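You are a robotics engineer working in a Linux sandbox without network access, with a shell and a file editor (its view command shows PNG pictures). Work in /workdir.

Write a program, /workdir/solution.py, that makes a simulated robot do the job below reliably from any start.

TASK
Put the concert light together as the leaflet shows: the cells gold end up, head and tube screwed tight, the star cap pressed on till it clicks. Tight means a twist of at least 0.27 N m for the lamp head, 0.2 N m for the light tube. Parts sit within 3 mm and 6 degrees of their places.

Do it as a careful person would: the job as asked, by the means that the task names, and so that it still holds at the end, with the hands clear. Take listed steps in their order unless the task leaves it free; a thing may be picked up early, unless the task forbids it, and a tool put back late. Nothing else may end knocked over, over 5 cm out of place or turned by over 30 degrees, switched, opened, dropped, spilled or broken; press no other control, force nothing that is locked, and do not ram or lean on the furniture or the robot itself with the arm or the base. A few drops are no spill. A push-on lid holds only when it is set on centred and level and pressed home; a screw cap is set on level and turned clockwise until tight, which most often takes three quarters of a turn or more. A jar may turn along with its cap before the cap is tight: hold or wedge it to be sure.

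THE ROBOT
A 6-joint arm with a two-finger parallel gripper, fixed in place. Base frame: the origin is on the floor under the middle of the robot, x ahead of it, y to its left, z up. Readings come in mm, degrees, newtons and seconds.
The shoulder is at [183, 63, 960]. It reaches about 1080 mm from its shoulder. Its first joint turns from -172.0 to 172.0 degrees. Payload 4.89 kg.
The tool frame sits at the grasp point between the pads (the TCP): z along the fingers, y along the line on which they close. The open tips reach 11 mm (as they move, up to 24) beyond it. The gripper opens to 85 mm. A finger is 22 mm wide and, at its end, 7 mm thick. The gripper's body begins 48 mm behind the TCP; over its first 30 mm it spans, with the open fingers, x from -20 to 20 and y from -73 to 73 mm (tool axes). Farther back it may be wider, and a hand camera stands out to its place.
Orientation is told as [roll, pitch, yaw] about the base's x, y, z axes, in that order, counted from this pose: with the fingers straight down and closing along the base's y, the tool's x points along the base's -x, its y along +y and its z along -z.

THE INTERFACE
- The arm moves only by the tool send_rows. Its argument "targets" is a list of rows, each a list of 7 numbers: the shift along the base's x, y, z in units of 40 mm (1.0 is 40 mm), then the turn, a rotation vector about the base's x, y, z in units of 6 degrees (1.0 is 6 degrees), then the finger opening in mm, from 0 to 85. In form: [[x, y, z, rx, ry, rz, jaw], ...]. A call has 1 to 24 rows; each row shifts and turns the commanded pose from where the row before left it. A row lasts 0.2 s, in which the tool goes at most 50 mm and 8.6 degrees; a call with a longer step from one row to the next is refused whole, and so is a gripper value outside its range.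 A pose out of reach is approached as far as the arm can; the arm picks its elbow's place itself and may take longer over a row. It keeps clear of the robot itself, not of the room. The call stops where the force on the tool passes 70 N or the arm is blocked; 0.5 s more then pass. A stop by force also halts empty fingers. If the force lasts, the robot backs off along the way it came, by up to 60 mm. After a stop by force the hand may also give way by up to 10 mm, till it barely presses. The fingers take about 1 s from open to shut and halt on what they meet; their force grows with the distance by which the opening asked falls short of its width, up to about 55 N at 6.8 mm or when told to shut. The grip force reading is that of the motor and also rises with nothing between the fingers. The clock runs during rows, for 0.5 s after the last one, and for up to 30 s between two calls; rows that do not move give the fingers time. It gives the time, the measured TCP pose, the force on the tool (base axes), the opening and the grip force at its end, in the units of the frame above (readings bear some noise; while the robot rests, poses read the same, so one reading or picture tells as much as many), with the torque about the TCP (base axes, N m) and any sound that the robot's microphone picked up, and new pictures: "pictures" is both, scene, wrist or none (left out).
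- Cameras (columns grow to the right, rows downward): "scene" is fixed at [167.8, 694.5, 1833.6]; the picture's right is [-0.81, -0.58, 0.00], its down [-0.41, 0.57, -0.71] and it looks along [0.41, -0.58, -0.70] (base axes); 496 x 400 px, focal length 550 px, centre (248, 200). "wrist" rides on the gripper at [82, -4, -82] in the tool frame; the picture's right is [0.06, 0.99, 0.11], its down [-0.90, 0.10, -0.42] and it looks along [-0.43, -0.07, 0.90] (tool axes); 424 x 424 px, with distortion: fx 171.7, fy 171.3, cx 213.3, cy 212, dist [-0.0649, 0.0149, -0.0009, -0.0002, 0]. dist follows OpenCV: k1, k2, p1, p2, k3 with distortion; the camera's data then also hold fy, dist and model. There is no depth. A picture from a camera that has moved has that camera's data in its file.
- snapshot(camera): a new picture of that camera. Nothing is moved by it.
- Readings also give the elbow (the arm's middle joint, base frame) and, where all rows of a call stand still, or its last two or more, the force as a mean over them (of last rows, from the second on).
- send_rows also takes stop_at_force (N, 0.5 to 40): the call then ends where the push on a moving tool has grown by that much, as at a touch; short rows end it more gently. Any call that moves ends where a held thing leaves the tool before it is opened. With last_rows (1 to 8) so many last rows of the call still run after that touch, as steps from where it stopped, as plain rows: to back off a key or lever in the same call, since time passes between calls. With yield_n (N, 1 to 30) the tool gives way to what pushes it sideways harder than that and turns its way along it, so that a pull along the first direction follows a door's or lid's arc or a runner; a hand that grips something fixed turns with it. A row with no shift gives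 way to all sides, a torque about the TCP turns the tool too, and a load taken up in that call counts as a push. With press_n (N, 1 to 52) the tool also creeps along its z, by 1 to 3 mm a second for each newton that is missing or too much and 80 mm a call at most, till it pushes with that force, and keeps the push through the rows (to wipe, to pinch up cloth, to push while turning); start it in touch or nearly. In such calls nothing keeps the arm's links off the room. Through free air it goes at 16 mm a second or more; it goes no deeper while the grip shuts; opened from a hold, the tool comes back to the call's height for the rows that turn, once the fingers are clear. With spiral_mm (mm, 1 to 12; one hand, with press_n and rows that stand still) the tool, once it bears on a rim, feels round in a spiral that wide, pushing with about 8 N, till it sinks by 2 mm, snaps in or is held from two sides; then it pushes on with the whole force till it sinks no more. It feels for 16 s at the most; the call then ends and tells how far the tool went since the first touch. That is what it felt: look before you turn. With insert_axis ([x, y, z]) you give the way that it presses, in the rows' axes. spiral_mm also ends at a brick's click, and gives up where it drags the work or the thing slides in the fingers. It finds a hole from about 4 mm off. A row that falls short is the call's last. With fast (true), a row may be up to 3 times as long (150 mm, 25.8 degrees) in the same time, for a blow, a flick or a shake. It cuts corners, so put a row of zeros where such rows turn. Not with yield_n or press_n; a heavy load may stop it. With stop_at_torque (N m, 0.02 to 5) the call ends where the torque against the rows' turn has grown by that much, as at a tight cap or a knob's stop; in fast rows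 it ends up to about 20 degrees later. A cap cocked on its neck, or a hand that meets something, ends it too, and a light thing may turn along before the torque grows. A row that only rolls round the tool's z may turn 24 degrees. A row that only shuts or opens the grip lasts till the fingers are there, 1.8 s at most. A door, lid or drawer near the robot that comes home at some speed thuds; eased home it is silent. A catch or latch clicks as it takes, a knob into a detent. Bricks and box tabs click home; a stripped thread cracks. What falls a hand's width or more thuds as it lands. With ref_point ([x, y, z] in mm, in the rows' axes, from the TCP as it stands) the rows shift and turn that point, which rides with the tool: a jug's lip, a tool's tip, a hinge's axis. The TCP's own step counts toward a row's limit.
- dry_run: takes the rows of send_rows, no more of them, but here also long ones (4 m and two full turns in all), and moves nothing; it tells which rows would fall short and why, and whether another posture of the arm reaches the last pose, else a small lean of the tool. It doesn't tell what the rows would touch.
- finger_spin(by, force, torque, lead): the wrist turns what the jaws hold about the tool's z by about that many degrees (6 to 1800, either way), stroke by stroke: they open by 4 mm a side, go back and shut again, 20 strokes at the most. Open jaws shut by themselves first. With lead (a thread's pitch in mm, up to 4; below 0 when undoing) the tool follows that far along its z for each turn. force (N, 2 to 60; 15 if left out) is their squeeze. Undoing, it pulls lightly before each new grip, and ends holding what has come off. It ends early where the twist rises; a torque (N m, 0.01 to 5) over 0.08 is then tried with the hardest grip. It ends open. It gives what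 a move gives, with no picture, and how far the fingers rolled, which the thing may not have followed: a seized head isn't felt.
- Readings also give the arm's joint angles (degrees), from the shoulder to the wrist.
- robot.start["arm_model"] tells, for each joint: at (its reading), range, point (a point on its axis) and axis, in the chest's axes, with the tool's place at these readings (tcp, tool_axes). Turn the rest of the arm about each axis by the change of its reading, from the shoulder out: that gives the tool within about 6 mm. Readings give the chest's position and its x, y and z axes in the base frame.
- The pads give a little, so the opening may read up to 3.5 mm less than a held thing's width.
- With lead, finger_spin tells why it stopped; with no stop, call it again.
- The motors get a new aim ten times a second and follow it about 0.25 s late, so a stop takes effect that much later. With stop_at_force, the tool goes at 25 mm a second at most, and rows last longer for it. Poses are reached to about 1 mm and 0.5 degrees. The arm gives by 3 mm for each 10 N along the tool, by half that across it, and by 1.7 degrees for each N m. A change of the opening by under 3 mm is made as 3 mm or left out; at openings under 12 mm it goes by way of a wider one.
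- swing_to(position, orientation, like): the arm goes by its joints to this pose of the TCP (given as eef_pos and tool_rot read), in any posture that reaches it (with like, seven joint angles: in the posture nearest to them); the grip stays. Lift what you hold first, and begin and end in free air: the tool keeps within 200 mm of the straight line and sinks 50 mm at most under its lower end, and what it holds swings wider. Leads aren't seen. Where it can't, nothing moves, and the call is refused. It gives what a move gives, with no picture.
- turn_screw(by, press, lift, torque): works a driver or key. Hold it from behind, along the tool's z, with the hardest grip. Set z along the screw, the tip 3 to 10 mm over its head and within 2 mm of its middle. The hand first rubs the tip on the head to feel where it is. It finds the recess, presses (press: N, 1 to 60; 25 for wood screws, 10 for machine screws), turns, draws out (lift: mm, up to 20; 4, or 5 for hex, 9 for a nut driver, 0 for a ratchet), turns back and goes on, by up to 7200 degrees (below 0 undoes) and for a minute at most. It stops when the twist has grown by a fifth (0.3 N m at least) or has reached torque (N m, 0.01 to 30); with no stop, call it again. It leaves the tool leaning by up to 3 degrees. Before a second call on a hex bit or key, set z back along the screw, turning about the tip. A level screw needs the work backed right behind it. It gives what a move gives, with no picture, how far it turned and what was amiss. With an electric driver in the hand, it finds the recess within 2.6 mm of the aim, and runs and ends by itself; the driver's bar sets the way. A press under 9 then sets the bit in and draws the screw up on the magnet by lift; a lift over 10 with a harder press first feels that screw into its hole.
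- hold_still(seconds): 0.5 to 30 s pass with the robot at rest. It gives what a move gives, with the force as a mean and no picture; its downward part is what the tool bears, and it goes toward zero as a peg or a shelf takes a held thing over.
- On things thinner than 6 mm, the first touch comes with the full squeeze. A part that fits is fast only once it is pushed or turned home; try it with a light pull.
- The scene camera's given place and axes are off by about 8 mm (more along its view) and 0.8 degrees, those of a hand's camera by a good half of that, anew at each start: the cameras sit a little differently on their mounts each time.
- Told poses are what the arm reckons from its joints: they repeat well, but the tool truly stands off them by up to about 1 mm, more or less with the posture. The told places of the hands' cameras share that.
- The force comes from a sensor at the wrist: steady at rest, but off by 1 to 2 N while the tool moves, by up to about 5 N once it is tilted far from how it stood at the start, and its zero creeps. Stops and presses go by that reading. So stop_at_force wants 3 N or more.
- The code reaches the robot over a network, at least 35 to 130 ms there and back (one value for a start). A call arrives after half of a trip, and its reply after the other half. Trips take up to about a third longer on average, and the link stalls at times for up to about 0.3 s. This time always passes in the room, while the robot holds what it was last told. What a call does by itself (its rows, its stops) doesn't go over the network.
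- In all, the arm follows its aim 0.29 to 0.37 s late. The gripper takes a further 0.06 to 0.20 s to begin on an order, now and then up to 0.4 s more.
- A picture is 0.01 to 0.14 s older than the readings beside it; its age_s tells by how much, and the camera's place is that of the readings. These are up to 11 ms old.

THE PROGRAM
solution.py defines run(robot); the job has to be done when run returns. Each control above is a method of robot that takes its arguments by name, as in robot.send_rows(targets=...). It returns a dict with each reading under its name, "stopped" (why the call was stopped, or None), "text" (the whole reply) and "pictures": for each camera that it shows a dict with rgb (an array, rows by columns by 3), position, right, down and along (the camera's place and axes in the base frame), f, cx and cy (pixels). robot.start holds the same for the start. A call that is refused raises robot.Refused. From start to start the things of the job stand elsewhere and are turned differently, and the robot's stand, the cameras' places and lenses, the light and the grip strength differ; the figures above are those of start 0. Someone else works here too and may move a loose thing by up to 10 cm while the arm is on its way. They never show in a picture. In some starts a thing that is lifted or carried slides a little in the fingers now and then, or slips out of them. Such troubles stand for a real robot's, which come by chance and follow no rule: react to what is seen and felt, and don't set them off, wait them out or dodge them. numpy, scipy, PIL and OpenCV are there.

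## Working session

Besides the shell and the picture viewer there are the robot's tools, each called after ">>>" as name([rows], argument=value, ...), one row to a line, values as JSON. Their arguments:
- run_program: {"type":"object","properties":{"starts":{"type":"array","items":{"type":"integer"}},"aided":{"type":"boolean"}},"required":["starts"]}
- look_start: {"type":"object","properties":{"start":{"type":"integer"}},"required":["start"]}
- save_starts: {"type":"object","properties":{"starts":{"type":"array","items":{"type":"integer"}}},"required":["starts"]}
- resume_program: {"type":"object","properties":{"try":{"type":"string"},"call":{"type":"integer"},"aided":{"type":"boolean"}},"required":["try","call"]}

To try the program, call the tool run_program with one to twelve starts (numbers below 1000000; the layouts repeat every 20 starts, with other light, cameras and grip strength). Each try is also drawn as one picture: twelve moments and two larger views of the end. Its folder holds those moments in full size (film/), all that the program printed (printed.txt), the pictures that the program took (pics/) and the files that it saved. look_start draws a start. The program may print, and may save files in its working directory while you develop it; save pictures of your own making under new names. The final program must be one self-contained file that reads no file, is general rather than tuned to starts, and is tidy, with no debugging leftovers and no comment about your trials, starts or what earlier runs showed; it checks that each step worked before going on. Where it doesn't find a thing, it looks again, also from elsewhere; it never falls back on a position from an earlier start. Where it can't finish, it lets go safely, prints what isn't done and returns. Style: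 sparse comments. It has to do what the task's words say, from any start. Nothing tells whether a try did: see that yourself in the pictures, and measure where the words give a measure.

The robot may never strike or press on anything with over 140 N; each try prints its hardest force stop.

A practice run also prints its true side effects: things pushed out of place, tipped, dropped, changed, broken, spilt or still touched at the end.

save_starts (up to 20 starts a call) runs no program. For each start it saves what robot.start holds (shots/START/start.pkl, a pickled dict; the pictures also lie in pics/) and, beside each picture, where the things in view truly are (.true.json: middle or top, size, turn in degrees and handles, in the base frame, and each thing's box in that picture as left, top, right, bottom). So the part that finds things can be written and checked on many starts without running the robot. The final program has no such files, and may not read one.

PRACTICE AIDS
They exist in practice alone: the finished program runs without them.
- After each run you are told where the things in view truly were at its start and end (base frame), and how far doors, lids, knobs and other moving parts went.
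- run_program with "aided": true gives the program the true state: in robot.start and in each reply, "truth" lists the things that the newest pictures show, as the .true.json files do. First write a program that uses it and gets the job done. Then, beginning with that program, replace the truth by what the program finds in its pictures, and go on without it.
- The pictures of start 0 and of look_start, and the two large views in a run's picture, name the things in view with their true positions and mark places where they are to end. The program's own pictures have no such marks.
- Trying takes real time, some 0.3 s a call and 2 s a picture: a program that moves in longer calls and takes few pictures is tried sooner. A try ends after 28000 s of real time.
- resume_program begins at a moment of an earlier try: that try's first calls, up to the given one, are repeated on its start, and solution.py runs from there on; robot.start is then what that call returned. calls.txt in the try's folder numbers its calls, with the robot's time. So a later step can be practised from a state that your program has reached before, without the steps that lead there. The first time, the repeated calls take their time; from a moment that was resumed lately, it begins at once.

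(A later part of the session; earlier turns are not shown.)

```bash
cd /workdir; sed 's/np.float64//g; s/array//g' runs/052_start14/log.txt | cut -c1-190
```

```text
[18]    spot ['grip'] [((1.38), ([629.8, -48.1, 787.1]), ([0., 0., 1.])), ((0.48), ([ 813.8, -131.9,  790.2]), ([0., 0., 1.]))]
[18]    spot ['head'] [((1.17), ([ 633. , -182.8,  758.4]), ([0., 0., 1.])), ((0.81), ([ 638.8, -183.7,  754.5]), ([ 0.95, -0.32,  0.  ]))]
[18]    spot ['grip'] [((1.37), ([629.8, -48.1, 786.6]), ([0., 0., 1.])), ((0.47), ([ 813.3, -132. ,  790.3]), ([0., 0., 1.]))]
[18]    spot ['head'] [((1.18), ([ 633.1, -182.8,  758.3]), ([0., 0., 1.])), ((0.83), ([ 638.4, -183.5,  755. ]), ([ 0.97, -0.25,  0.  ]))]
[18] bearings [ 2.59  1.62  7.97 -0.24  0.03  0.15] scale 1.016 table 736.9
[18]    spot ['head'] [((1.18), ([ 633.1, -182.8,  758.3]), ([0., 0., 1.])), ((0.84), ([ 638.2, -183.7,  755.4]), ([ 0.97, -0.23,  0.  ]))]
[18]    spot ['tube'] [((1.19), ([ 526. , -176.7,  751.8]), ([-0.91, -0.41,  0.  ])), ((0.5), ([ 498.7, -190.1,  789.6]), ([0., 0., 1.]))]
[18]    spot ['cap'] [((1.37), ([ 672.6, -302.6,  744.2]), ([0., 0., 1.])), ((1.13), ([ 672.6, -302.6,  749.7]), ([ 0.,  0., -1.]))]
[18]    spot ['rod'] [((1.16), ([563.7,   3.2, 787.3]), ([0., 0., 1.]))]
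[18]    spot ['cell 1', 'cell 2', 'cell 3'] [((1.08), ([593. , 123.8, 761.4]), ([0., 0., 1.])), ((1.08), ([583.5,  83.3, 762.7]), ([0., 0., 1.])), ((0.94), ([574.4,  43.9, 762.5]), ([0., 0.,
[31]    spot ['tube'] [((1.39), ([ 527. , -177. ,  753.7]), ([-0.91, -0.41,  0.  ])), ((0.33), ([ 491.6, -193.8,  791.2]), ([ 0.,  0., -1.]))]
[31] found tube err [-0.   0.   0.7] tilt 90
[31] rearrange tube [ 504.18 -187.08  764.48   14.21  -31.98 -156.04] 54.15125206730848 -55 [ 533.01 -351.74  816.75  -42.    -35.51  -49.78]
[36]    still [0.01 0.16 0.  ] 0.63 [0.85]
[39]    still [0.08 0.24 0.  ] 0.67 [0.88]
[40]    gripped tube 34.0 of 34.2 [59.14 -0.28 54.57] [-0.82  0.   -0.58]
[46]    set down 0.34776383043913484 [-0.3  0.3  0.6] stopped in row 11: the force on the tool changed by as much as was asked; the commanded pose now lies on the row's line, as far along as
[57]    spot ['tube'] [((0.85), ([ 539.6, -360. ,  791.3]), ([0., 0., 1.])), ((0.85), ([ 539.6, -360. ,  791.3]), ([0., 0., 1.]))]
[57] found tube err [-0.4  0.  -0.7] tilt 0
[66]    inspect grip [ 0.23  0.25 -0.24] spin 123 0.6 0.81 err [ 0.   0.1 -0.7] tilt 0
[66] DONE prepare tube
[76]    spot ['cell 1'] [((1.32), ([593.5, 123.1, 762.8]), ([0., 0., 1.]))]
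[76] found cell 1 err [-0.5  0.1 -0.2] tilt 0
[80]    still [ 0.31 -0.2   0.  ] 0.53 [0.8]
[83]    still [0.47 0.12 0.  ] 0.57 [0.79]
[84]    gripped cell 1 10.5 of 10.3 [-0.01 -0.64 51.03] [ 0.    0.01 -1.  ]
[90]    in hand cell [-0.03 -0.08  0.3 ] 1.03 err [-0.3  0.5 -1.3] tilt 1
[93]    in hand cell [-0.02 -0.09  0.05] 1.01 err [-0.4 -0.2 -0.2] tilt 1
[97]    sunk cell 11.4 of 11.2 off [-0.35  0.23]
[103]    touch at 1.5
[104]    pressed to 1.3 [-0.8  0.9 10.5]
[114]    inspect cell 1 [-0.09  0.26 -0.65] spin 0 0.64 0.66 err [-0.2 -0.2 -0.7] tilt 0
[114]    inspect grip [ 0.2   0.   -0.28] spin -1 0.55 0.78 err [ 0.3  0.  -0.9] tilt 0
[114] DONE mount cell 1
[123]    spot ['cell 2'] [((1.27), ([584.1,  83.5, 762.5]), ([0., 0., 1.]))]
[123] found cell 2 err [ 0.1 -0.5 -0.5] tilt 0
[126]    still [0.52 0.19 0.  ] 0.57 [0.81]
[130]    still [0.46 0.17 0.  ] 0.56 [0.79]
[131]    gripped cell 2 10.5 of 10.3 [ 0.19 -0.21 50.92] [ 0.01  0.   -1.  ]
[137]    in hand cell [-0.02 -0.08  0.24] 1.03 err [-0.4  0.2 -1.2] tilt 0
[142]    in hand cell [ 0.01  0.01 -0.06] 1.04 err [-0.1 -0.1 -0.9] tilt 1
[150]    sunk cell 11.9 of 11.2 off [ 0.32 -0.42]
[155]    touch at 1.6
[156]    pressed to 1.3 [ 0.1 -0.8 11.3]
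[166]    inspect cell 2 [ 0.44 -0.14 -0.41] spin 0 0.58 0.62 err [ 0.3  0.3 -0.7] tilt 0
[166]    inspect grip [-0.   -0.12  0.1 ] spin 2 0.56 0.72 err [ 0.2  0.  -0.8] tilt 0
[166] DONE mount cell 2
[175]    spot ['cell 3'] [((1.26), ([574.7,  44.1, 762.6]), ([0., 0., 1.]))]
[175] found cell 3 err [-0.3  0.1 -0.4] tilt 0
[179]    still [0.05 0.14 0.  ] 0.57 [0.78]
[182]    still [0.34 0.43 0.  ] 0.56 [0.79]
[183]    gripped cell 3 10.5 of 10.3 [ 0.26 -0.07 51.18] [-0.  0. -1.]
[189]    in hand cell [-0.02 -0.1  -0.02] 1.08 err [-0.4 -0.7 -0.3] tilt 0
[196]    in hand cell [-0.01 -0.02  0.03] 0.93 err [ 0.3 -0.6 -1. ] tilt 0
[201]    sunk cell 10.4 of 11.2 off [ 0.27 -0.18]
[207]    touch at 1.6
[208]    pressed to 1.3 [0.5 0.3 8.7]
[218]    inspect cell 3 [ 0.32 -0.23 -0.29] spin 0 0.63 0.64 err [ 0.2 -0.5 -0.5] tilt 0
[218]    inspect grip [-0.01 -0.06  0.28] spin 0 0.56 0.67 err [ 0.1 -0.1 -0.6] tilt 0
[218] DONE mount cell 3
[227]    spot ['head'] [((1.27), ([ 633.8, -182.9,  759.2]), ([0., 0., 1.])), ((0.76), ([ 633.8, -183. ,  761.5]), ([ 0.,  0., -1.]))]
[227] found head err [-0.2  0.1  0.2] tilt 0
[231]    still [ 0.04 -0.21  0.  ] 0.64 [0.67]
[238]    still [ 0.12 -0.22  0.  ] 0.63 [0.74]
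[239]    gripped head 38.1 of 38.3 [-0.34 -0.5  31.42] [ 0.  0. -1.]
[245]    in hand head [ 0.05 -0.02 -0.02] 0.93 err [-0.2  0.1 -0.6] tilt 0
[249]    in hand head [ 0.09 -0.    0.3 ] 0.93 err [-0.6  0.2  0.1] tilt 0
[253]    sunk head 8.0 of 8.1 off [0.13 0.1 ]
[265]    stroke head 1.3 tw 0.02 rel 139 low -89
[278]    stroke head 1.3 tw -0.01 rel -160 low -90
[291]    stroke head 1.3 tw 0.02 rel -82 low -108
[306]    stroke head 0.2 tw 0.04 rel -88 low -40
[318]    stroke head 0.3 tw 0.03 rel -94 low 27
[331]    stroke head 0.1 tw 0.06 rel -99 low 92
[344]    stroke head 0.0 tw 0.06 rel -102 low 156
[366]    tighten 1.0 lean 7.2 F [-3.  6. 10.] tw 0.25 rel -109 low 151
[371]    tighten 1.0 lean 7.4 F [-1.  5. 11.] tw 0.06 rel -108 low 140
[377]    tighten 1.0 lean 7.8 F [ 1.  6. 10.] tw 0.28 rel -114 low 134
[382]    tighten 1.0 lean 8.0 F [ 3.  5. 12.] tw 0.11 rel -114 low 122
[407]    tighten 1.3 lean 7.6 F [-6.  8. 10.] tw 0.19 rel -117 low 114
[413]    tighten 1.3 lean 8.8 F [-5. 11.  9.] tw 0.05 rel -118 low 105
[419]    tighten 1.3 lean 9.5 F [-2. 15. 11.] tw 0.28 rel -121 low 99
[424]    tighten 1.3 lean 9.8 F [ 5. 16. 10.] tw 0.24 rel -123 low 93
[450]    tighten 1.6 lean 8.0 F [-4. 12. 13.] tw 0.01 rel -123 low 86
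[456]    tighten 1.6 lean 8.7 F [-2. 17. 10.] tw 0.26 rel -126 low 80
[461]    tighten 1.6 lean 9.1 F [ 5. 16. 10.] tw 0.03 rel -127 low 70
[466]    tighten 1.6 lean 9.0 F [ 7. 16. 11.] tw 0.27 rel -129 low 61
[494]    tighten 1.6 lean 8.7 F [-1. 14. 11.] tw -0.06 rel -130 low 52
[500]    tighten 1.6 lean 9.7 F [ 4. 16.  9.] tw 0.23 rel -133 low 45
[505]    tighten 1.6 lean 9.8 F [ 9. 15. 11.] tw 0.06 rel -133 low 36
[511]    tighten 1.6 lean 11.0 F [16. 18. 11.] tw 0.22 rel -135 low 28
[541]    tighten 1.9 lean 9.6 F [-6. 16. 10.] tw 0.33 rel -138 low 25
[547]    tighten 1.9 lean 10.7 F [ 1. 20. 10.] tw -0.02 rel -139 low 19
[552]    tighten 1.9 lean 10.9 F [ 9. 19. 12.] tw 0.13 rel -139 low 11
[557]    tighten 1.9 lean 10.9 F [16. 19. 11.] tw 0.48 rel -142 low 7
[573]    inspect head [ 0.18  0.03 -0.28] spin 0 0.6 0.62 err [-0.5  0.1  0. ] tilt 0
[573] DONE mount head
[582]    spot ['rod'] [((1.27), ([564.8,   2.8, 787.2]), ([0., 0., 1.]))]
[582] found rod err [-0.2 -0.2 -1.8] tilt 0
[585]    still [-0.25 -0.26  0.  ] 0.5 [0.88]
[591]    still [ 0.81 -1.01  0.  ] 0.49 [0.89]
[592]    gripped rod 15.9 of 15.7 [-0.06  0.59 93.84] [-0. -0. -1.]
[597]    in hand rod [-0.03 -0.1   0.79] 0.92 err [ 0.5 -0.1 -2.3] tilt 0
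[600]    in hand rod [-0.06 -0.02  1.85] 1.01 err [ 0.3 -0.4 -1.6] tilt 0
[612]    sunk rod 9.4 of 10.2 off [ 0.15 -0.1 ]
[618]    touch at 0.6
[619]    pressed to 0.4 [-0.6  0.  11.2]
[629]    inspect rod [-0.65 -0.16  0.37] spin 0 0.5 0.91 err [-1.3 -0.  -0.4] tilt 0
[629] DONE mount rod
[638]    spot ['tube'] [((0.87), ([ 539.7, -359.8,  791.4]), ([0., 0., 1.])), ((0.87), ([ 539.7, -359.8,  791.4]), ([0., 0., 1.]))]
[638] found tube err [-0.3  0.2 -0.6] tilt 0
[641]    still [ 0.06 -0.27  0.  ] 0.63 [0.48]
[648]    still [ 0.02 -0.33  0.  ] 0.6 [0.68]
[649]    gripped tube 34.0 of 34.2 [-0.5   0.19 99.05] [ 0. -0. -1.]
[654]    in hand tube [ 0.02 -0.13 -0.07] 0.88 err [ 0.  -0.3 -0.5] tilt 0
[658]    in hand tube [ 0.02 -0.04  0.03] 0.84 err [ 0.  -0.5 -0. ] tilt 0
[669]    sunk tube 6.3 of 6.1 off [-0.04 -0.44]
[681]    stroke tube 1.1 tw 0.01 rel -92 low -136
[694]    stroke tube 1.1 tw 0.01 rel -31 low -137
[707]    stroke tube 1.5 tw 0.03 rel 45 low -153
[720]    stroke tube 0.2 tw 0.03 rel 42 low -90
[732]    stroke tube 0.1 tw -0.01 rel 41 low -29
[745]    stroke tube 0.2 tw 0.02 rel 42 low 31
[757]    stroke tube 0.2 tw -0.02 rel 42 low 91
[779]    tighten 1.0 lean 7.4 F [ 1.  5. 11.] tw 0.06 rel 42 low 85
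[784]    tighten 1.0 lean 7.5 F [ 2.  6. 11.] tw 0.12 rel 41 low 79
[789]    tighten 1.0 lean 7.7 F [ 3.  5. 12.] tw 0.01 rel 41 low 68
[794]    tighten 1.0 lean 7.2 F [ 6.  5. 11.] tw 0.13 rel 41 low 58
[817]    tighten 1.3 lean 6.7 F [-4.  5. 11.] tw 0.02 rel 41 low 49
[822]    tighten 1.3 lean 6.6 F [-2.  6. 12.] tw 0.18 rel 41 low 43
[828]    tighten 1.3 lean 7.3 F [-0.  9. 11.] tw 0.11 rel 41 low 40
[833]    tighten 1.3 lean 7.4 F [ 2. 10. 12.] tw -0.02 rel 41 low 32
[855]    tighten 1.6 lean 6.3 F [-3.  8. 12.] tw 0.18 rel 41 low 25
[860]    tighten 1.6 lean 6.3 F [ 0.  8. 12.] tw -0.05 rel 41 low 18
[865]    tighten 1.6 lean 6.6 F [ 2. 10. 12.] tw 0.02 rel 41 low 12
[870]    tighten 1.6 lean 6.4 F [ 5. 12. 11.] tw 0.36 rel 41 low 6
[893]    tighten 1.6 lean 6.7 F [ 2.  7. 12.] tw -0.09 rel 41 low -4
[899]    tighten 1.6 lean 7.2 F [ 4. 10. 12.] tw 0.18 rel 41 low -10
[904]    tighten 1.6 lean 7.3 F [ 9. 11. 11.] tw 0.18 rel 41 low -14
[909]    tighten 1.6 lean 7.5 F [13.  9. 11.] tw -0.18 rel 41 low -21
[934]    tighten 1.9 lean 8.1 F [-4.  9. 10.] tw 0.2 rel 41 low -28
[940]    tighten 1.9 lean 8.9 F [ 1. 13. 12.] tw 0.44 rel 41 low -29
[954]    inspect tube [-0.22 -0.25  0.12] spin 0 0.59 0.24 err [0.3 0.1 0.2] tilt 0
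[954] DONE mount tube
[968]    spot ['cap'] []
[987]    spot ['cap'] [((1.4), ([ 659.3, -235.3,  744.3]), ([0., 0., 1.])), ((1.07), ([ 659.3, -235.4,  750.5]), ([ 0.,  0., -1.]))]
[1001]    spot ['cap'] [((1.46), ([ 659.8, -235.5,  745.2]), ([0., 0., 1.])), ((1.03), ([ 659.8, -235.5,  751.5]), ([ 0.,  0., -1.]))]
[1001] found cap err [-0.2 -0.5 -0.8] tilt 0
[1006]    still [-0.07 -0.03  0.  ] 0.73 [0.8]
[1009]    still [ 0.14 -0.23  0.  ] 0.71 [0.81]
[1010]    gripped cap 33.5 of 33.9 [-0.03  0.24 30.42] [ 0.01 -0.   -1.  ]
[1016]    in hand cap [ 0.04 -0.04 -0.18] 0.98 err [-0.  -0.1 -0.5] tilt 0
[1019]    in hand cap [ 0.01 -0.02  0.13] 0.97 err [ 0.3 -0.1 -0.9] tilt 0
[1031]    sunk cap 5.3 of 5.1 off [-0.47 -0.16]
[1036]    touch at 2.5
[1037]     heard: snap
[1038]    pressed to 0.6 [-3.   2.1 52.6]
[1048]    inspect cap [ 0.22 -0.19 -0.48] spin 0 0.58 0.75 err [-0.5 -0.2 -0.8] tilt 0
[1048] DONE mount cap
[1048] cpu 32
```

```bash
cd /workdir && cat build.sh && wc -l src/*.py dev/*.py && cat src/a_head.py src/b_arm.py src/c_room.py
```

```text
#!/bin/bash
# build.sh dev|final
cd /workdir
if [ "$1" = final ]; then cat src/[a-g]_*.py | grep -v '^ *log(' > solution.py; else cat src/[a-g]_*.py $2 dev/hooks.py > solution.py; fi
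python -m py_compile solution.py && wc solution.py
    64 src/a_head.py
   115 src/b_arm.py
    76 src/c_room.py
   126 src/d_part.py
   170 src/e_view.py
   216 src/f_sight.py
   371 src/g_job.py
    72 dev/ba0.py
    65 dev/base.py
    13 dev/cal1.py
     5 dev/cal2.py
    33 dev/col1.py
    18 dev/crop.py
    31 dev/dims.py
    18 dev/fing0.py
    15 dev/fing1.py
    26 dev/fing2.py
     9 dev/fing3.py
    38 dev/fing4.py
    31 dev/fing5.py
    97 dev/headtest.py
    51 dev/hooks.py
    29 dev/ih1.py
    20 dev/layouts.py
    43 dev/lib.py
    15 dev/mont.py
   163 dev/old_view_ba.py
    14 dev/sc1.py
   100 dev/stub.py
    15 dev/summ.py
    41 dev/sur1.py
    16 dev/sur2.py
    28 dev/t1.py
    16 dev/t2.py
    21 dev/t3.py
    50 dev/t4.py
    24 dev/t5.py
    21 dev/t6.py
    18 dev/turns.py
    18 dev/tw1.py
    90 dev/undo.py
     5 dev/v1.py
     9 dev/v2.py
    10 dev/v3.py
    12 dev/vis0.py
  2438 total
"""Puts the concert light together: cells, lamp head, glitter rod, light tube, star cap.

Lengths are in mm, angles in degrees. A pose is (x, y, z, lean about x, lean about y, yaw).
"""
from copy import copy
from dataclasses import dataclass, replace
from functools import cached_property
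from itertools import product

import cv2
import numpy as np
from numpy.linalg import norm
from scipy.spatial import cKDTree
from scipy.spatial.transform import Rotation

UP = np.array([0.0, 0.0, 1.0])
DOWNWARD = np.diag([-1.0, 1.0, -1.0])


class Setback(Exception):
    """A step went wrong and may be tried again."""


def turn(vector):
    return Rotation.from_rotvec(np.radians(vector)).as_matrix()


def heading(angle):
    angle = np.radians(angle)
    return np.stack([np.cos(angle), np.sin(angle), 0 * angle], -1)


def bearing(vector):
    return np.degrees(np.arctan2(vector[1], vector[0]))


def wrap(angle, near=0.0, period=360.0):
    return (angle - near + period / 2) % period - period / 2 + near


def unit(vectors):
    return vectors / np.maximum(norm(vectors, axis=-1, keepdims=True), 1e-9)


def pose(point, yaw, pitch=0.0, roll=0.0):
    """A positive pitch raises the camera's side of the hand."""
    lean = pitch * heading(yaw + 90) + roll * heading(yaw)
    return np.array([*point, lean[0], lean[1], yaw], float)


def pose_of(point, R, near_yaw):
    side = np.cross(-UP, R[:, 2])
    lean = unit(side) * np.degrees(np.arctan2(norm(side), -R[2, 2]))
    return np.array([*point, lean[0], lean[1], wrap(bearing(-turn(-lean) @ R[:, 0]), near_yaw)])


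def axes(q):
    return turn([q[3], q[4], 0]) @ turn(UP * q[5]) @ DOWNWARD


def shifted(q, shift=(0, 0, 0), yaw=0.0):
    return q + np.array([*shift, 0, 0, yaw])


class Arm:
    """Straight moves, touches and the arm's kinematics."""

    def __init__(self, robot):
        self.robot = robot
        self.model = {k: np.array(v, float) for k, v in robot.start["arm_model"].items()}
        self.chest = np.array(robot.start["chest position"], float)
        self.jaw = min(85.0, robot.start["opening"])
        self.clicks = 0
        self.read(robot.start)

    def read(self, reply):
        self.stopped, self.opening = reply.get("stopped"), reply["opening"]
        self.clicks += any(line.startswith("heard") and ("snap" in line or "click" in line) for line in reply["text"].splitlines())
        self.force, self.torque, self.joints, self.p = (
            np.array(reply[k], float) for k in ("contact_force", "torque", "joint angles", "eef_pos"))
        self.R = Rotation.from_euler("xyz", reply["tool_rot"], degrees=True).as_matrix() @ DOWNWARD
        self.q = pose_of(self.p, self.R, self.joints[0] - self.joints[6])

    def send(self, steps, **options):
        rows = [[float(v) for v in (*np.divide(s[:3], 40), *np.divide(s[3:], 6), self.jaw)] for s in steps]
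        for i in range(0, len(rows), 24):
            self.read(self.robot.send_rows(targets=rows[i:i + 24], **options))
            if self.stopped:
                break
        return self.stopped

    def follow(self, path, rest=1, **options):
        path = [self.q, *path]
        steps = [np.r_[b[:3] - a[:3], Rotation.from_matrix(axes(b) @ axes(a).T).as_rotvec(degrees=True)]
                 for a, b in zip(path, path[1:])]
        return self.send(steps + [np.zeros(6)] * rest, **options)

    def move(self, goal, step=40.0, **options):
        way = goal - self.q
        n = int(max(norm(way[:3]) / step, (norm(way[3:5]) + abs(way[5])) / 8)) + 1
        return self.follow(np.linspace(self.q, goal, n + 1)[1:], **options)

    def settle(self, goal, within=0.25):
        """The arm stops a little differently each time, so it comes in anew until it stands close enough."""
        for k in range(1, 9):
            error = goal - self.q
            if norm(error[:2]) < within + 0.015 * k and abs(error[2]) < 0.8 and norm(error[3:5]) < 0.45:
                break
            aim = self.q + error / (1 if norm(error[:3]) > 1.2 else k)
            self.follow([shifted(aim, UP * 2 + heading(130.0 * k), 2), aim], rest=2)

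    def lower(self, depth, step=2.5, force=5):
        n = int(depth / step) + 1
        return self.send([np.r_[-UP * depth / n, 0, 0, 0]] * n + [np.zeros(6)], stop_at_force=force)

    def lift(self, height, step=20.0):
        n = int(height / step) + 1
        return self.send([np.r_[UP * height / n, 0, 0, 0]] * n + [np.zeros(6)])

    def roll(self, angle, rate=20.0, **options):
        """Turns about the tool's own axis, clockwise from above where the angle is positive."""
        n = max(1, int(np.ceil(abs(angle) / rate)))
        return self.send([np.r_[0, 0, 0, self.R[:, 2] * angle / n]] * n, **options)

    def grip(self, jaw):
        self.jaw = float(np.clip(jaw, 0, 85))
        self.send([np.zeros(6)])

    def press(self, force, rows=6, **options):
        return self.send([np.zeros(6)] * rows, press_n=force, **options)

    def feel(self, readings=3):
        """Force and torque, each as a mean."""
        felt = []
        for _ in range(readings):
            self.read(self.robot.hold_still(seconds=0.5))
            felt.append([self.force, self.torque])
        return np.mean(felt, axis=0)

    def ease(self, zero):
        """Backs off by the arm's own give until it hardly pushes any more."""
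        for _ in range(4):
            push = (self.force - zero) @ self.R
            if norm(push) < 4:
                break
            self.send([np.r_[self.R @ (push * [0.15, 0.15, 0.33]), 0, 0, 0], np.zeros(6)])

    def square(self, point):
        """The yaw that puts the last joint in the middle of its range."""
        way = (point[:3] - self.chest - self.model["point"][0])[:2]
        offset = (self.model["tcp"] - self.model["point"][0]) @ self.model["axis"][1]
        return bearing(way) - np.degrees(np.arcsin(min(1.0, offset / norm(way))))

    def chain(self, joints):
        R, t, points, spindles = np.eye(3), self.chest, [], []
        for point, axis, angle in zip(self.model["point"], self.model["axis"], joints - self.model["at"]):
            points.append(R @ point + t)
            spindles.append(R @ axis)
            R = R @ turn(axis * angle)
            t = points[-1] - R @ point
        return np.array(points), np.array(spindles), R @ self.model["tcp"] + t, R @ self.model["tool_axes"].T

    def posture(self, q):
        """The joints' places at a pose and the least room left in their ranges, or None if out of reach."""
        first = self.square(q)
        joints = np.array([first, 10, 0, 105, 115, 90, first - q[5]])
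        for _ in range(30):
            points, spindles, p, R = self.chain(joints)
            error = np.r_[(q[:3] - p) / 300, Rotation.from_matrix(axes(q) @ R.T).as_rotvec()]
            if norm(error) < 0.003:
                room = np.minimum(joints - self.model["range"][:, 0], self.model["range"][:, 1] - joints)
                room[2] = 70 - abs(joints[5] - 90)
                return points, room.min()
            J = np.r_[np.cross(spindles, p - points).T / 300, spindles.T]
            change = np.degrees(J.T @ np.linalg.solve(J @ J.T + 1e-3 * np.eye(6), error))
            joints = joints + change * min(1.0, 20 / np.abs(change).max())
        return None


def reach_of_tips(opening):
    return float(np.interp(opening, [0, 20, 40, 60, 85], [23.5, 23.2, 21.8, 18.5, 11]))


def hand_boxes(opening):
    """The least and greatest corners, in tool axes, of the fingers, their links, the palm, wrist and camera."""
    half, tip = opening / 2, reach_of_tips(opening)
    finger = [(-11, 11, half, half + 8, tip - 16, tip), (-13, 13, half, half + 17, tip - 38, tip - 16),
              (-20, 20, half, half + 34, -48, tip - 38)]
    boxes = np.array(finger + [(a, b, -d, -c, e, f) for a, b, c, d, e, f in finger]
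                     + [(-20, 20, -73, 73, -80, -44), (-62, 42, -45, 45, -200, -72), (40, 112, -28, 28, -125, -64)])
    return boxes[:, 0::2], boxes[:, 1::2]


class Room:
    """What stands on the table, as points that the hand and arm keep away from."""

    def __init__(self, arm):
        self.arm = arm
        self.table = 0.0
        self.fixtures = {"floor": np.zeros((1, 3))}
        self.parts = {}

    def cloud(self, ignore=()):
        return np.concatenate([*self.fixtures.values(), *(p.hull for name, p in self.parts.items() if name not in ignore)])

    def clearance(self, q, opening, ignore=(), load=None):
        R, (low, high) = axes(q), hand_boxes(opening)
        cloud = self.cloud(ignore)
        local = (cloud - q[:3]) @ R
        local = local[norm(local + [0, 0, 80], axis=1) < 200, None]
        gaps = [norm(np.maximum(0, np.maximum(low - local, local - high)), axis=2).min(initial=60),
                q[2] + np.minimum(low * R[2], high * R[2]).sum(1)[6:].min() - self.table]
        posture = self.arm.posture(q)
        if posture is None or posture[1] < 3:
            return -1.0
        elbow, wrist, offset = posture[0][3:6]
        centre = q[:3] - 242 * R[:, 2]
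        links = np.concatenate([np.linspace(elbow, wrist, 10), np.linspace(wrist, offset, 4),
                                np.linspace(offset, centre, 4)])
        tree = cKDTree(cloud)
        gaps += [tree.query(links)[0].min() - 62, links[:, 2].min() - 62 - self.table]
        if load is not None:
            load = load @ R.T + q[:3]
            gaps += [tree.query(load)[0].min(), load[:, 2].min() - self.table]
        return min(gaps)

    def lowest(self, poses, opening, gap, load=None):
        """By how much these poses have to be raised for all of them to keep that gap."""
        for rise in range(0, 400, 10):
            if all(self.clearance(shifted(q, UP * rise), opening, (), load) >= gap for q in poses):
                return rise
        raise Setback("found no free way for the arm")

    def travel(self, goal, jaw=None, load=None):
        """Goes up, across on the lowest free slope, and down to a pose."""
        arm = self.arm
        jaw = arm.jaw if jaw is None else jaw
        way = goal - arm.q
        share = np.linspace(0, 1, int(norm(way[:2]) / 20 + norm(way[3:]) / 12) + 2)
        path = arm.q + share[:, None] * way
        path[1:-1, 2] = np.maximum(path[1:-1, 2], self.table + 85)
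        floor = path[:, 2] + [self.lowest([q], max(jaw, arm.opening), 14, load) for q in path]
        starts = floor[0] + np.arange(0, 400, 10)
        ends = np.max((floor[1:] - np.outer(starts, 1 - share[1:])) / share[1:], axis=1)
        k = np.argmin(starts + ends + 0.5 * abs(starts - ends))
        start, end = path[0], path[-1]
        start[2], end[2] = starts[k], ends[k]
        legs = [start] * bool(start[2] > arm.p[2] + 3) + [end] + [goal] * bool(end[2] > goal[2] + 0.5)
        for leg in legs:
            if leg is end:
                arm.jaw = jaw
            if arm.move(leg, step=40 if load is None else 30):
                raise Setback(f"the arm was stopped on its way ({arm.stopped})")
```

```bash
cd /workdir && cat src/g_job.py
```

```text
# At scale 1: how far above a part's foot the fingertips go, when it stands and when it lies.
TIPS = {"cell": (27.0, 30.0), "head": (9.0, 12.0), "rod": (70.0, 60.0), "tube": (76.0, 66.0), "cap": (7.5, 9.0)}
# What a part goes onto, and at scale 1 how deep: when it is let go, and in the end.
SEATS = {"cell": ("grip", 11.0, 31.4), "head": ("grip", 8.0, 12.0), "rod": ("head", 10.0, 10.3),
         "tube": ("head", 6.0, 10.0), "cap": ("tube", 5.0, 6.2)}
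# The twist to be felt, in N m, with a margin for the sensor's noise.
TWISTS = {"head": 0.42, "tube": 0.36}


class Hand:
    """Takes parts up and sets them down."""

    def __init__(self, arm, room, sight):
        self.arm, self.room, self.sight = arm, room, sight
        self.held = None

    def grasp(self, part, tips, yaw, pitch=0.0, roll=0.0):
        """The pose that has the shut fingertips at that point, rolled round the part's axis."""
        spin, R = turn(part.axis * roll), axes(pose(tips, yaw, pitch))
        point = part.foot + spin @ (tips - reach_of_tips(2 * part.radius) * R[:, 2] - part.foot)
        return pose_of(point, spin @ R, self.arm.square(point))

    def top_grasps(self, part, pitch=0.0):
        tips = part.foot + part.axis * (TIPS[part.kind][0] * part.scale + 11 * abs(heading(pitch)[1]))
        for offset in range(-150, 151, 30 if pitch else 15):
            yield self.grasp(part, tips, self.arm.square(tips) + offset, pitch), pitch, abs(offset) / 40 + abs(pitch) / 5

    def side_grasps(self, part):
        """Grasps for moving a part: the pose, the pitch at which it is then set down, and a cost."""
        if part.upright:
            for pitch in (-12.0, -22.0, 20.0):
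                yield from self.top_grasps(part, pitch)
        elif part.lying:
            for pitch, roll in product((45, 35, 55, -38, -45, 0.1, -0.1), (0, 12, -12, 24, -24)):
                cos, sin, _ = heading(abs(pitch))
                corner = 1 + 11 * sin + (part.radius + 12) * heading(abs(roll))[1]
                along = TIPS[part.kind][1] * part.scale if abs(pitch) > 1 else part.length / 2
                tips = part.foot + part.axis * along + UP * max(corner - part.radius, -9 * cos)
                if corner - 11 * sin < part.radius - 2.5:
                    q = self.grasp(part, tips, bearing(part.axis * pitch), pitch, roll)
                    tilt = 90 * np.sign(round(pitch))
                    yield q, pitch - tilt, abs(roll) / 8 + (abs(pitch - 45) / 10 if tilt else 30)
        else:
            for pitch, yaw in product((45, 52), range(0, 360, 30)):
                tips = part.top + UP * max(1 + 11 * heading(pitch)[1], part.length - 25) - 6 * heading(yaw)
                yield self.grasp(part, tips, yaw, pitch), pitch - 90, 0.0

    def best(self, name, grasps):
        width, options = 2 * self.room.parts[name].radius, []
        for (q, pitch, cost), spare in product(grasps, (20, 10)):
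            gap = self.room.clearance(q, width + spare, [name])
            if gap > 2.5:
                gap = min(gap, *(self.room.clearance(shifted(q, UP * z), width + spare, [name]) for z in (30, 60)))
            if gap > 2.5:
                options.append((min(gap, 14) + spare / 3 - cost, q, width + spare, pitch))
        return [option[1:] for option in sorted(options, key=lambda o: -o[0])]

    def free_place(self, name, held, pitch):
        """A pose that sets the held part down on the table with room all round."""
        room, here = self.room, self.room.parts[name].middle if name in self.room.parts else self.arm.p
        spots = PLAN[::10, ::10][cv2.erode(np.uint8(self.sight.bare), np.ones((51, 51)))[::10, ::10] > 0]
        gaps = cKDTree(room.cloud([name])[:, :2]).query(spots[:, :2])[0]
        costs = norm(spots - here * (1 - UP), axis=1) / 5 - np.minimum(gaps, 130) + np.maximum(abs(norm(spots, axis=1) - 600), 110)
        for spot, offset in product(spots[np.argsort(costs)[:12]], (0, 45, -45, 90, -90, 135, -135)):
            q = pose(spot, self.arm.square(spot) + offset, pitch)
            laid = held.carried(axes(q), 0)
            q[:3] = np.r_[(spot - laid.middle)[:2], room.table - laid.hull[:, 2].min()]
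            if min(room.clearance(shifted(q, UP * z), 2 * held.radius + 30, [name]) for z in (0, 60)) > 2.5:
                return q
        return None

    def ready(self, name):
        """Finds a part, and stands it upright in a free place unless it can be taken from straight above."""
        for _ in range(5):
            part = self.sight.find(name)
            options = self.best(name, self.top_grasps(part)) if part.upright else []
            if options:
                return options[0][:2]
            for q, jaw, pitch in self.best(name, self.side_grasps(part)):
                place = self.free_place(name, part.moved(-q[:3]).carried(axes(q).T, 0), pitch)
                if place is not None:
                    log('rearrange', name, q, jaw, pitch, place)
                    self.pick(name, q, jaw)
                    self.set_down(name, place)
                    break
            else:
                break
        raise Setback(f"there is no room to grasp the {name}")

    def pick(self, name, q, jaw):
        arm, part = self.arm, self.room.parts[name]
        above = part.hull[:, 2].max() + 34 - q[2]
        self.room.travel(shifted(q, UP * above), jaw)
        if not self.sight.still_there(part):
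            raise Setback(f"the {name} has moved")
        if arm.move(q, step=5, stop_at_force=6):
            raise Setback(f"the fingers met something by the {name}")
        arm.settle(q, 0.5)
        if not self.sight.still_there(part):
            raise Setback(f"the {name} has moved")
        arm.grip(2 * part.radius - 7)
        held = self.room.parts.pop(name).moved(-arm.p).carried(arm.R.T, 0)
        self.held = Part(part.kind, held.foot * [1, 0, 1], unit(held.axis * [1, 0, 1]), part.scale)
        log('   gripped', name, arm.opening, 'of', round(2 * part.radius, 1), held.foot, held.axis)
        if not self.holding():
            raise Setback(f"the fingers missed the {name}")
        if arm.lift(30, step=8) or not self.holding():
            raise Setback(f"the {name} could not be lifted ({arm.stopped})")

    def holding(self):
        return self.held is not None and abs(self.arm.opening - 2 * self.held.radius) < 4

    def recheck(self):
        """Looks how the part sits in the fingers, and tells how far it has slid."""
        before, self.held = self.held, self.sight.in_hand(self.held)
        if not self.holding():
            raise Setback(f"the {before.kind} slipped out of the fingers")
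        return self.arm.R @ (self.held.foot - before.foot)

    def set_down(self, name, q):
        arm = self.arm
        self.room.travel(shifted(q, UP * 22), load=self.held.hull)
        zero = arm.feel(1)[0]
        for _ in range(4):
            arm.lower(arm.p[2] - q[2] + 8, force=4)
            if arm.force[2] - zero[2] > 2 or arm.p[2] < q[2] + 1:
                break
        log('   set down', arm.p[2] - q[2], arm.force - zero, arm.stopped)
        arm.ease(zero)
        part = self.held.carried(arm.R, arm.p)
        self.room.parts[name] = replace(part, axis=unit(part.axis * (1 - UP if part.lying else UP)))
        self.release(30)
        arm.move(shifted(arm.q, -60 * arm.R[:, 2]), step=15)

    def release(self, spare):
        self.arm.grip(2 * self.held.radius + spare)
        self.held = None

    def standing(self, foot, yaw):
        """The pose in which the held part stands upright with its foot at that point."""
        q = pose(foot, yaw, np.degrees(np.arctan2(self.held.axis[0], -self.held.axis[2])))
        return shifted(q, -axes(q) @ self.held.foot)

    def insert(self, mouth, depth):
        """Lowers the held part into its seat. Where it meets the rim, it lifts and tries the likeliest other spot."""
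        arm, room, tower = self.arm, self.room, self.sight.tower
        over = max(room.parts[name].top[2] for name in tower) - mouth[2]
        square = arm.square(mouth)
        yaw = max(square + np.arange(-90, 91, 15), key=lambda y: min(
            20, room.clearance(self.standing(mouth - UP * depth, y), 2 * self.held.radius + 16, tower)) - abs(y - square) / 30)
        room.travel(self.standing(mouth + UP * (over + 20), yaw), load=self.held.hull)
        self.recheck()
        if over > 5:
            arm.move(self.standing(mouth + UP * (over + 4), yaw), step=5, stop_at_force=6)
            arm.settle(self.standing(mouth + UP * (over + 4), yaw), 0.6)
        arm.move(self.standing(mouth + UP * 3, yaw), step=5, stop_at_force=6)
        spots = np.mgrid[-3:3.1:0.2, -3:3.1:0.2].reshape(2, -1).T
        belief = (1 + (norm(spots, axis=1) / 0.8) ** 2) ** -2.0
        for attempt in range(24):
            if attempt % 4 == 0:
                self.recheck()
            arm.settle(self.standing(mouth + [*spots[belief.argmax()], 3], yaw))
            offset, start = self.held.carried(arm.R, arm.p).foot - mouth, arm.p[2]
            zero = arm.feel()
            arm.lower(offset[2] + depth + 3 * (self.held.kind != "cell"))
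            sunk = start - arm.p[2] - offset[2]
            log('   sunk', self.held.kind, round(sunk, 1), 'of', round(depth, 1), 'off', offset[:2])
            if sunk > 0.6 * depth:
                return
            arm.send([np.r_[-UP * 2, 0, 0, 0]] * 2)
            force, torque = arm.feel() - zero
            if force[2] < 3:
                arm.lower(depth)
                if start - arm.p[2] - offset[2] > 0.8 * depth:
                    return
            else:
                contact = np.cross(UP, 1000 * torque + np.cross(arm.p - mouth, force))[:2] / force[2]
                log('     felt', force, contact)
                belief *= 1.1 + np.tanh(unit(spots - offset[:2]) @ contact / 8)
            belief *= 1 - 0.95 * np.exp(-(norm(spots - offset[:2], axis=1) / 0.6) ** 4)
            arm.lift(start - arm.p[2])
        raise Setback(f"the {self.held.kind} did not go into its seat")

    def withdraw(self, name):
        """Gets clear after a setback; a part that is still held is first stood on the table."""
        arm = self.arm
        if self.holding():
            arm.lift(max(40, self.room.lowest([arm.q], arm.opening, 10, self.held.hull)), step=8)
            held = self.held.carried(arm.R, arm.p)
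            pitch = np.degrees(np.arctan2(self.held.axis[0], -self.held.axis[2]))
            place = self.free_place(name, self.held, wrap(pitch, 0, 90) if not held.upright else pitch)
            if place is not None:
                return self.set_down(name, place)
        self.held = None
        arm.grip(arm.opening + 12)
        arm.lift(50, step=10)


class Job:
    def __init__(self, robot):
        self.arm = Arm(robot)
        self.room = Room(self.arm)
        self.sight = Sight(self.arm, self.room)
        self.hand = Hand(self.arm, self.room, self.sight)

    def seated(self, name):
        """The part as it sits in the end."""
        kind = name.split()[0]
        base = self.room.parts[SEATS[kind][0]]
        mouth = base.holes()[ORDER.index(name)] if kind == "cell" else base.top
        depth = SEATS[kind][2] * base.scale
        return Part(kind, mouth - base.axis * depth, base.axis, base.scale, sunk=depth * (kind not in TWISTS)), mouth

    def push(self, top, force, proud):
        """Presses on a point with the shut fingertips, and tells how much higher it stays."""
        arm = self.arm
        q = pose(top + UP * reach_of_tips(0), arm.q[5])
        arm.move(shifted(arm.q, UP * max(0, q[2] + proud + 8 - arm.p[2])), step=10)
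        self.room.travel(shifted(q, UP * (proud + 8)))
        arm.grip(0)
        arm.settle(shifted(q, UP * (proud + 8)), 0.7)
        zero = arm.force
        arm.lower(proud + 14)
        log('   touch at', round(arm.p[2] - q[2], 1))
        for _ in range(4):
            height = arm.p[2]
            if height < q[2] - 4:
                break
            arm.press(force, 8)
            if arm.p[2] < q[2] + 2 and force < 50 or arm.p[2] > height - 0.5 and force > 50:
                break
            force = min(52, force + 20)
        height = arm.p[2] - q[2]
        log('   pressed to', round(height, 1), arm.force - zero)
        arm.lift(40)
        return height

    def regrip(self, part, yaw):
        arm = self.arm
        q = pose(part.foot + UP * (TIPS[part.kind][0] * part.scale + 3 + reach_of_tips(2 * part.radius)), yaw)
        arm.grip(2 * part.radius + 16)
        if norm((arm.p - q[:3])[:2]) < 6 and abs(arm.p[2] - q[2]) < 30:
            arm.roll(arm.q[5] - yaw)
        else:
            self.room.travel(pose(part.top + UP * 42, yaw))
            if arm.move(q, step=5, stop_at_force=6):
                raise Setback(f"the fingers met something by the {part.kind}")
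        arm.settle(q, 0.5)
        zero = arm.feel(2)
        arm.grip(0)
        if abs(arm.opening - 2 * part.radius) > 4:
            raise Setback(f"the fingers missed the {part.kind}")
        return zero

    def screw(self, part):
        """Turns a part down its thread, pressing so that the grip stays put in its block."""
        arm, press = self.arm, 22
        for stroke in range(7):
            zero = self.regrip(part, arm.square(part.foot) + 150)
            arm.press(press)
            height = arm.p[2]
            arm.roll(300, 15, press_n=press)
            twist = (zero - arm.feel(2))[1] @ arm.R[:, 2]
            log('   stroke', part.kind, round(height - arm.p[2], 1), 'tw', round(twist, 2), rel(arm, part.kind))
            if height - arm.p[2] > 4:
                press = max(10, press - 6)
            arm.ease(zero[0])
            if stroke > 2 and twist > 0.085:
                break

    def tighten(self, part):
        """The grip turns along in its block, so it is wedged there by a lean while the part is twisted."""
        arm = self.arm
        pivot = np.r_[part.foot[:2], self.room.table + 18]
        for k, moment in enumerate((1.0, 1.3, 1.6, 1.6, 1.9, 1.9)):
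            zero = self.regrip(part, arm.square(part.foot) + 90 - 25 * k)
            home, side, twists = arm.p, heading(arm.q[5] + 70), [0.0]
            for _ in range(4):
                for _ in range(14):
                    wedge = np.cross(arm.p - pivot, zero[0] - arm.force) / 1000 + zero[1] - arm.torque
                    if wedge @ np.cross(UP, side) > moment or norm(arm.q[3:5]) > 10:
                        break
                    arm.send([np.r_[0, 0, 0, np.cross(UP, side) * 0.8], np.zeros(6)], ref_point=list(pivot - arm.p), press_n=12)
                arm.roll(12, 3, press_n=12)
                force, torque = zero - arm.feel()
                twists.append(torque @ arm.R[:, 2])
                log('   tighten', moment, 'lean', round(norm(arm.q[3:5]), 1), 'F', (force @ arm.R).round(), 'tw', round(twists[-1], 2), rel(arm, part.kind))
                if twists[-1] > TWISTS[part.kind] or norm(force) > 35:
                    break
            arm.move(pose(home, arm.q[5]), step=4)
            arm.ease(zero[0])
            if max(twists) > TWISTS[part.kind]:
                arm.grip(2 * part.radius + 20)
                arm.lift(50)
                return
        raise Setback(f"the {part.kind} did not come tight")

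    def fasten(self, part):
        if part.kind in TWISTS:
            self.screw(part)
            self.tighten(part)
        elif part.kind == "cap":
            self.push(part.top, 52, 6)
            if self.arm.clicks == self.clicks:
                raise Setback("the cap did not click")
        elif abs(self.push(part.top, 12, 22 if part.kind == "cell" else 6)) > 3:
            raise Setback(f"the {part.kind} is not down in its seat")

    def confirm(self, name):
        """Looks whether a part sits on the tower, and how far it is from its place."""
        base, parts, tower = SEATS[name.split()[0]][0], self.room.parts, self.sight.tower
        part = self.seated(name)[0]
        seen = self.sight.inspect({name: part} | ({base: parts[base]} if part.kind == "cell" else {}))
        parts.update({key: now for key, now in seen.items() if now})
        if name in tower and not seen[name]:
            tower.remove(name)
            del parts[name]
        elif name not in tower and seen[name]:
            tower.append(name)
        return abs(seen[name].top[2] - part.top[2]) if seen[name] else np.inf

    def prepare(self, name, again):
        if again or not self.sight.tower:
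            self.sight.survey()
        self.hand.ready(name)
        grip = self.sight.inspect({"grip": self.room.parts["grip"]})["grip"]
        if not grip:
            raise Setback("the grip was not seen from close by")
        self.room.parts["grip"] = grip

    def mount(self, name, again):
        if again:
            self.confirm(name)
        else:
            self.clicks = self.arm.clicks
        part, mouth = self.seated(name)
        if name not in self.sight.tower:
            self.hand.pick(name, *self.hand.ready(name))
            self.hand.insert(mouth, SEATS[part.kind][1] * part.scale)
            self.hand.release(6 if part.kind == "cell" else 16)
            self.sight.tower.append(name)
            self.room.parts[name] = part
        self.fasten(part)
        if self.confirm(name) > 2.2:
            raise Setback(f"the {name} does not sit in its place")

    def attempt(self, step, name):
        for k in range(5):
            try:
                if k:
                    self.hand.withdraw(name)
                step(name, k > 0)
                log('DONE', step.__name__, name)
                return True
            except (Setback, self.arm.robot.Refused) as trouble:
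                log('SETBACK', trouble)
                print(f"Setback: {trouble}.")
        return False


def run(robot):
    job = Job(robot)
    left = list(ORDER)
    if job.attempt(job.prepare, "tube"):
        while left and job.attempt(job.mount, left[0]):
            left.pop(0)
    if left:
        job.attempt(lambda name, again: again or job.hand.withdraw(name), left[0])
        print("Not done:", ", ".join(left))
    else:
        print("The concert light is put together.")
```

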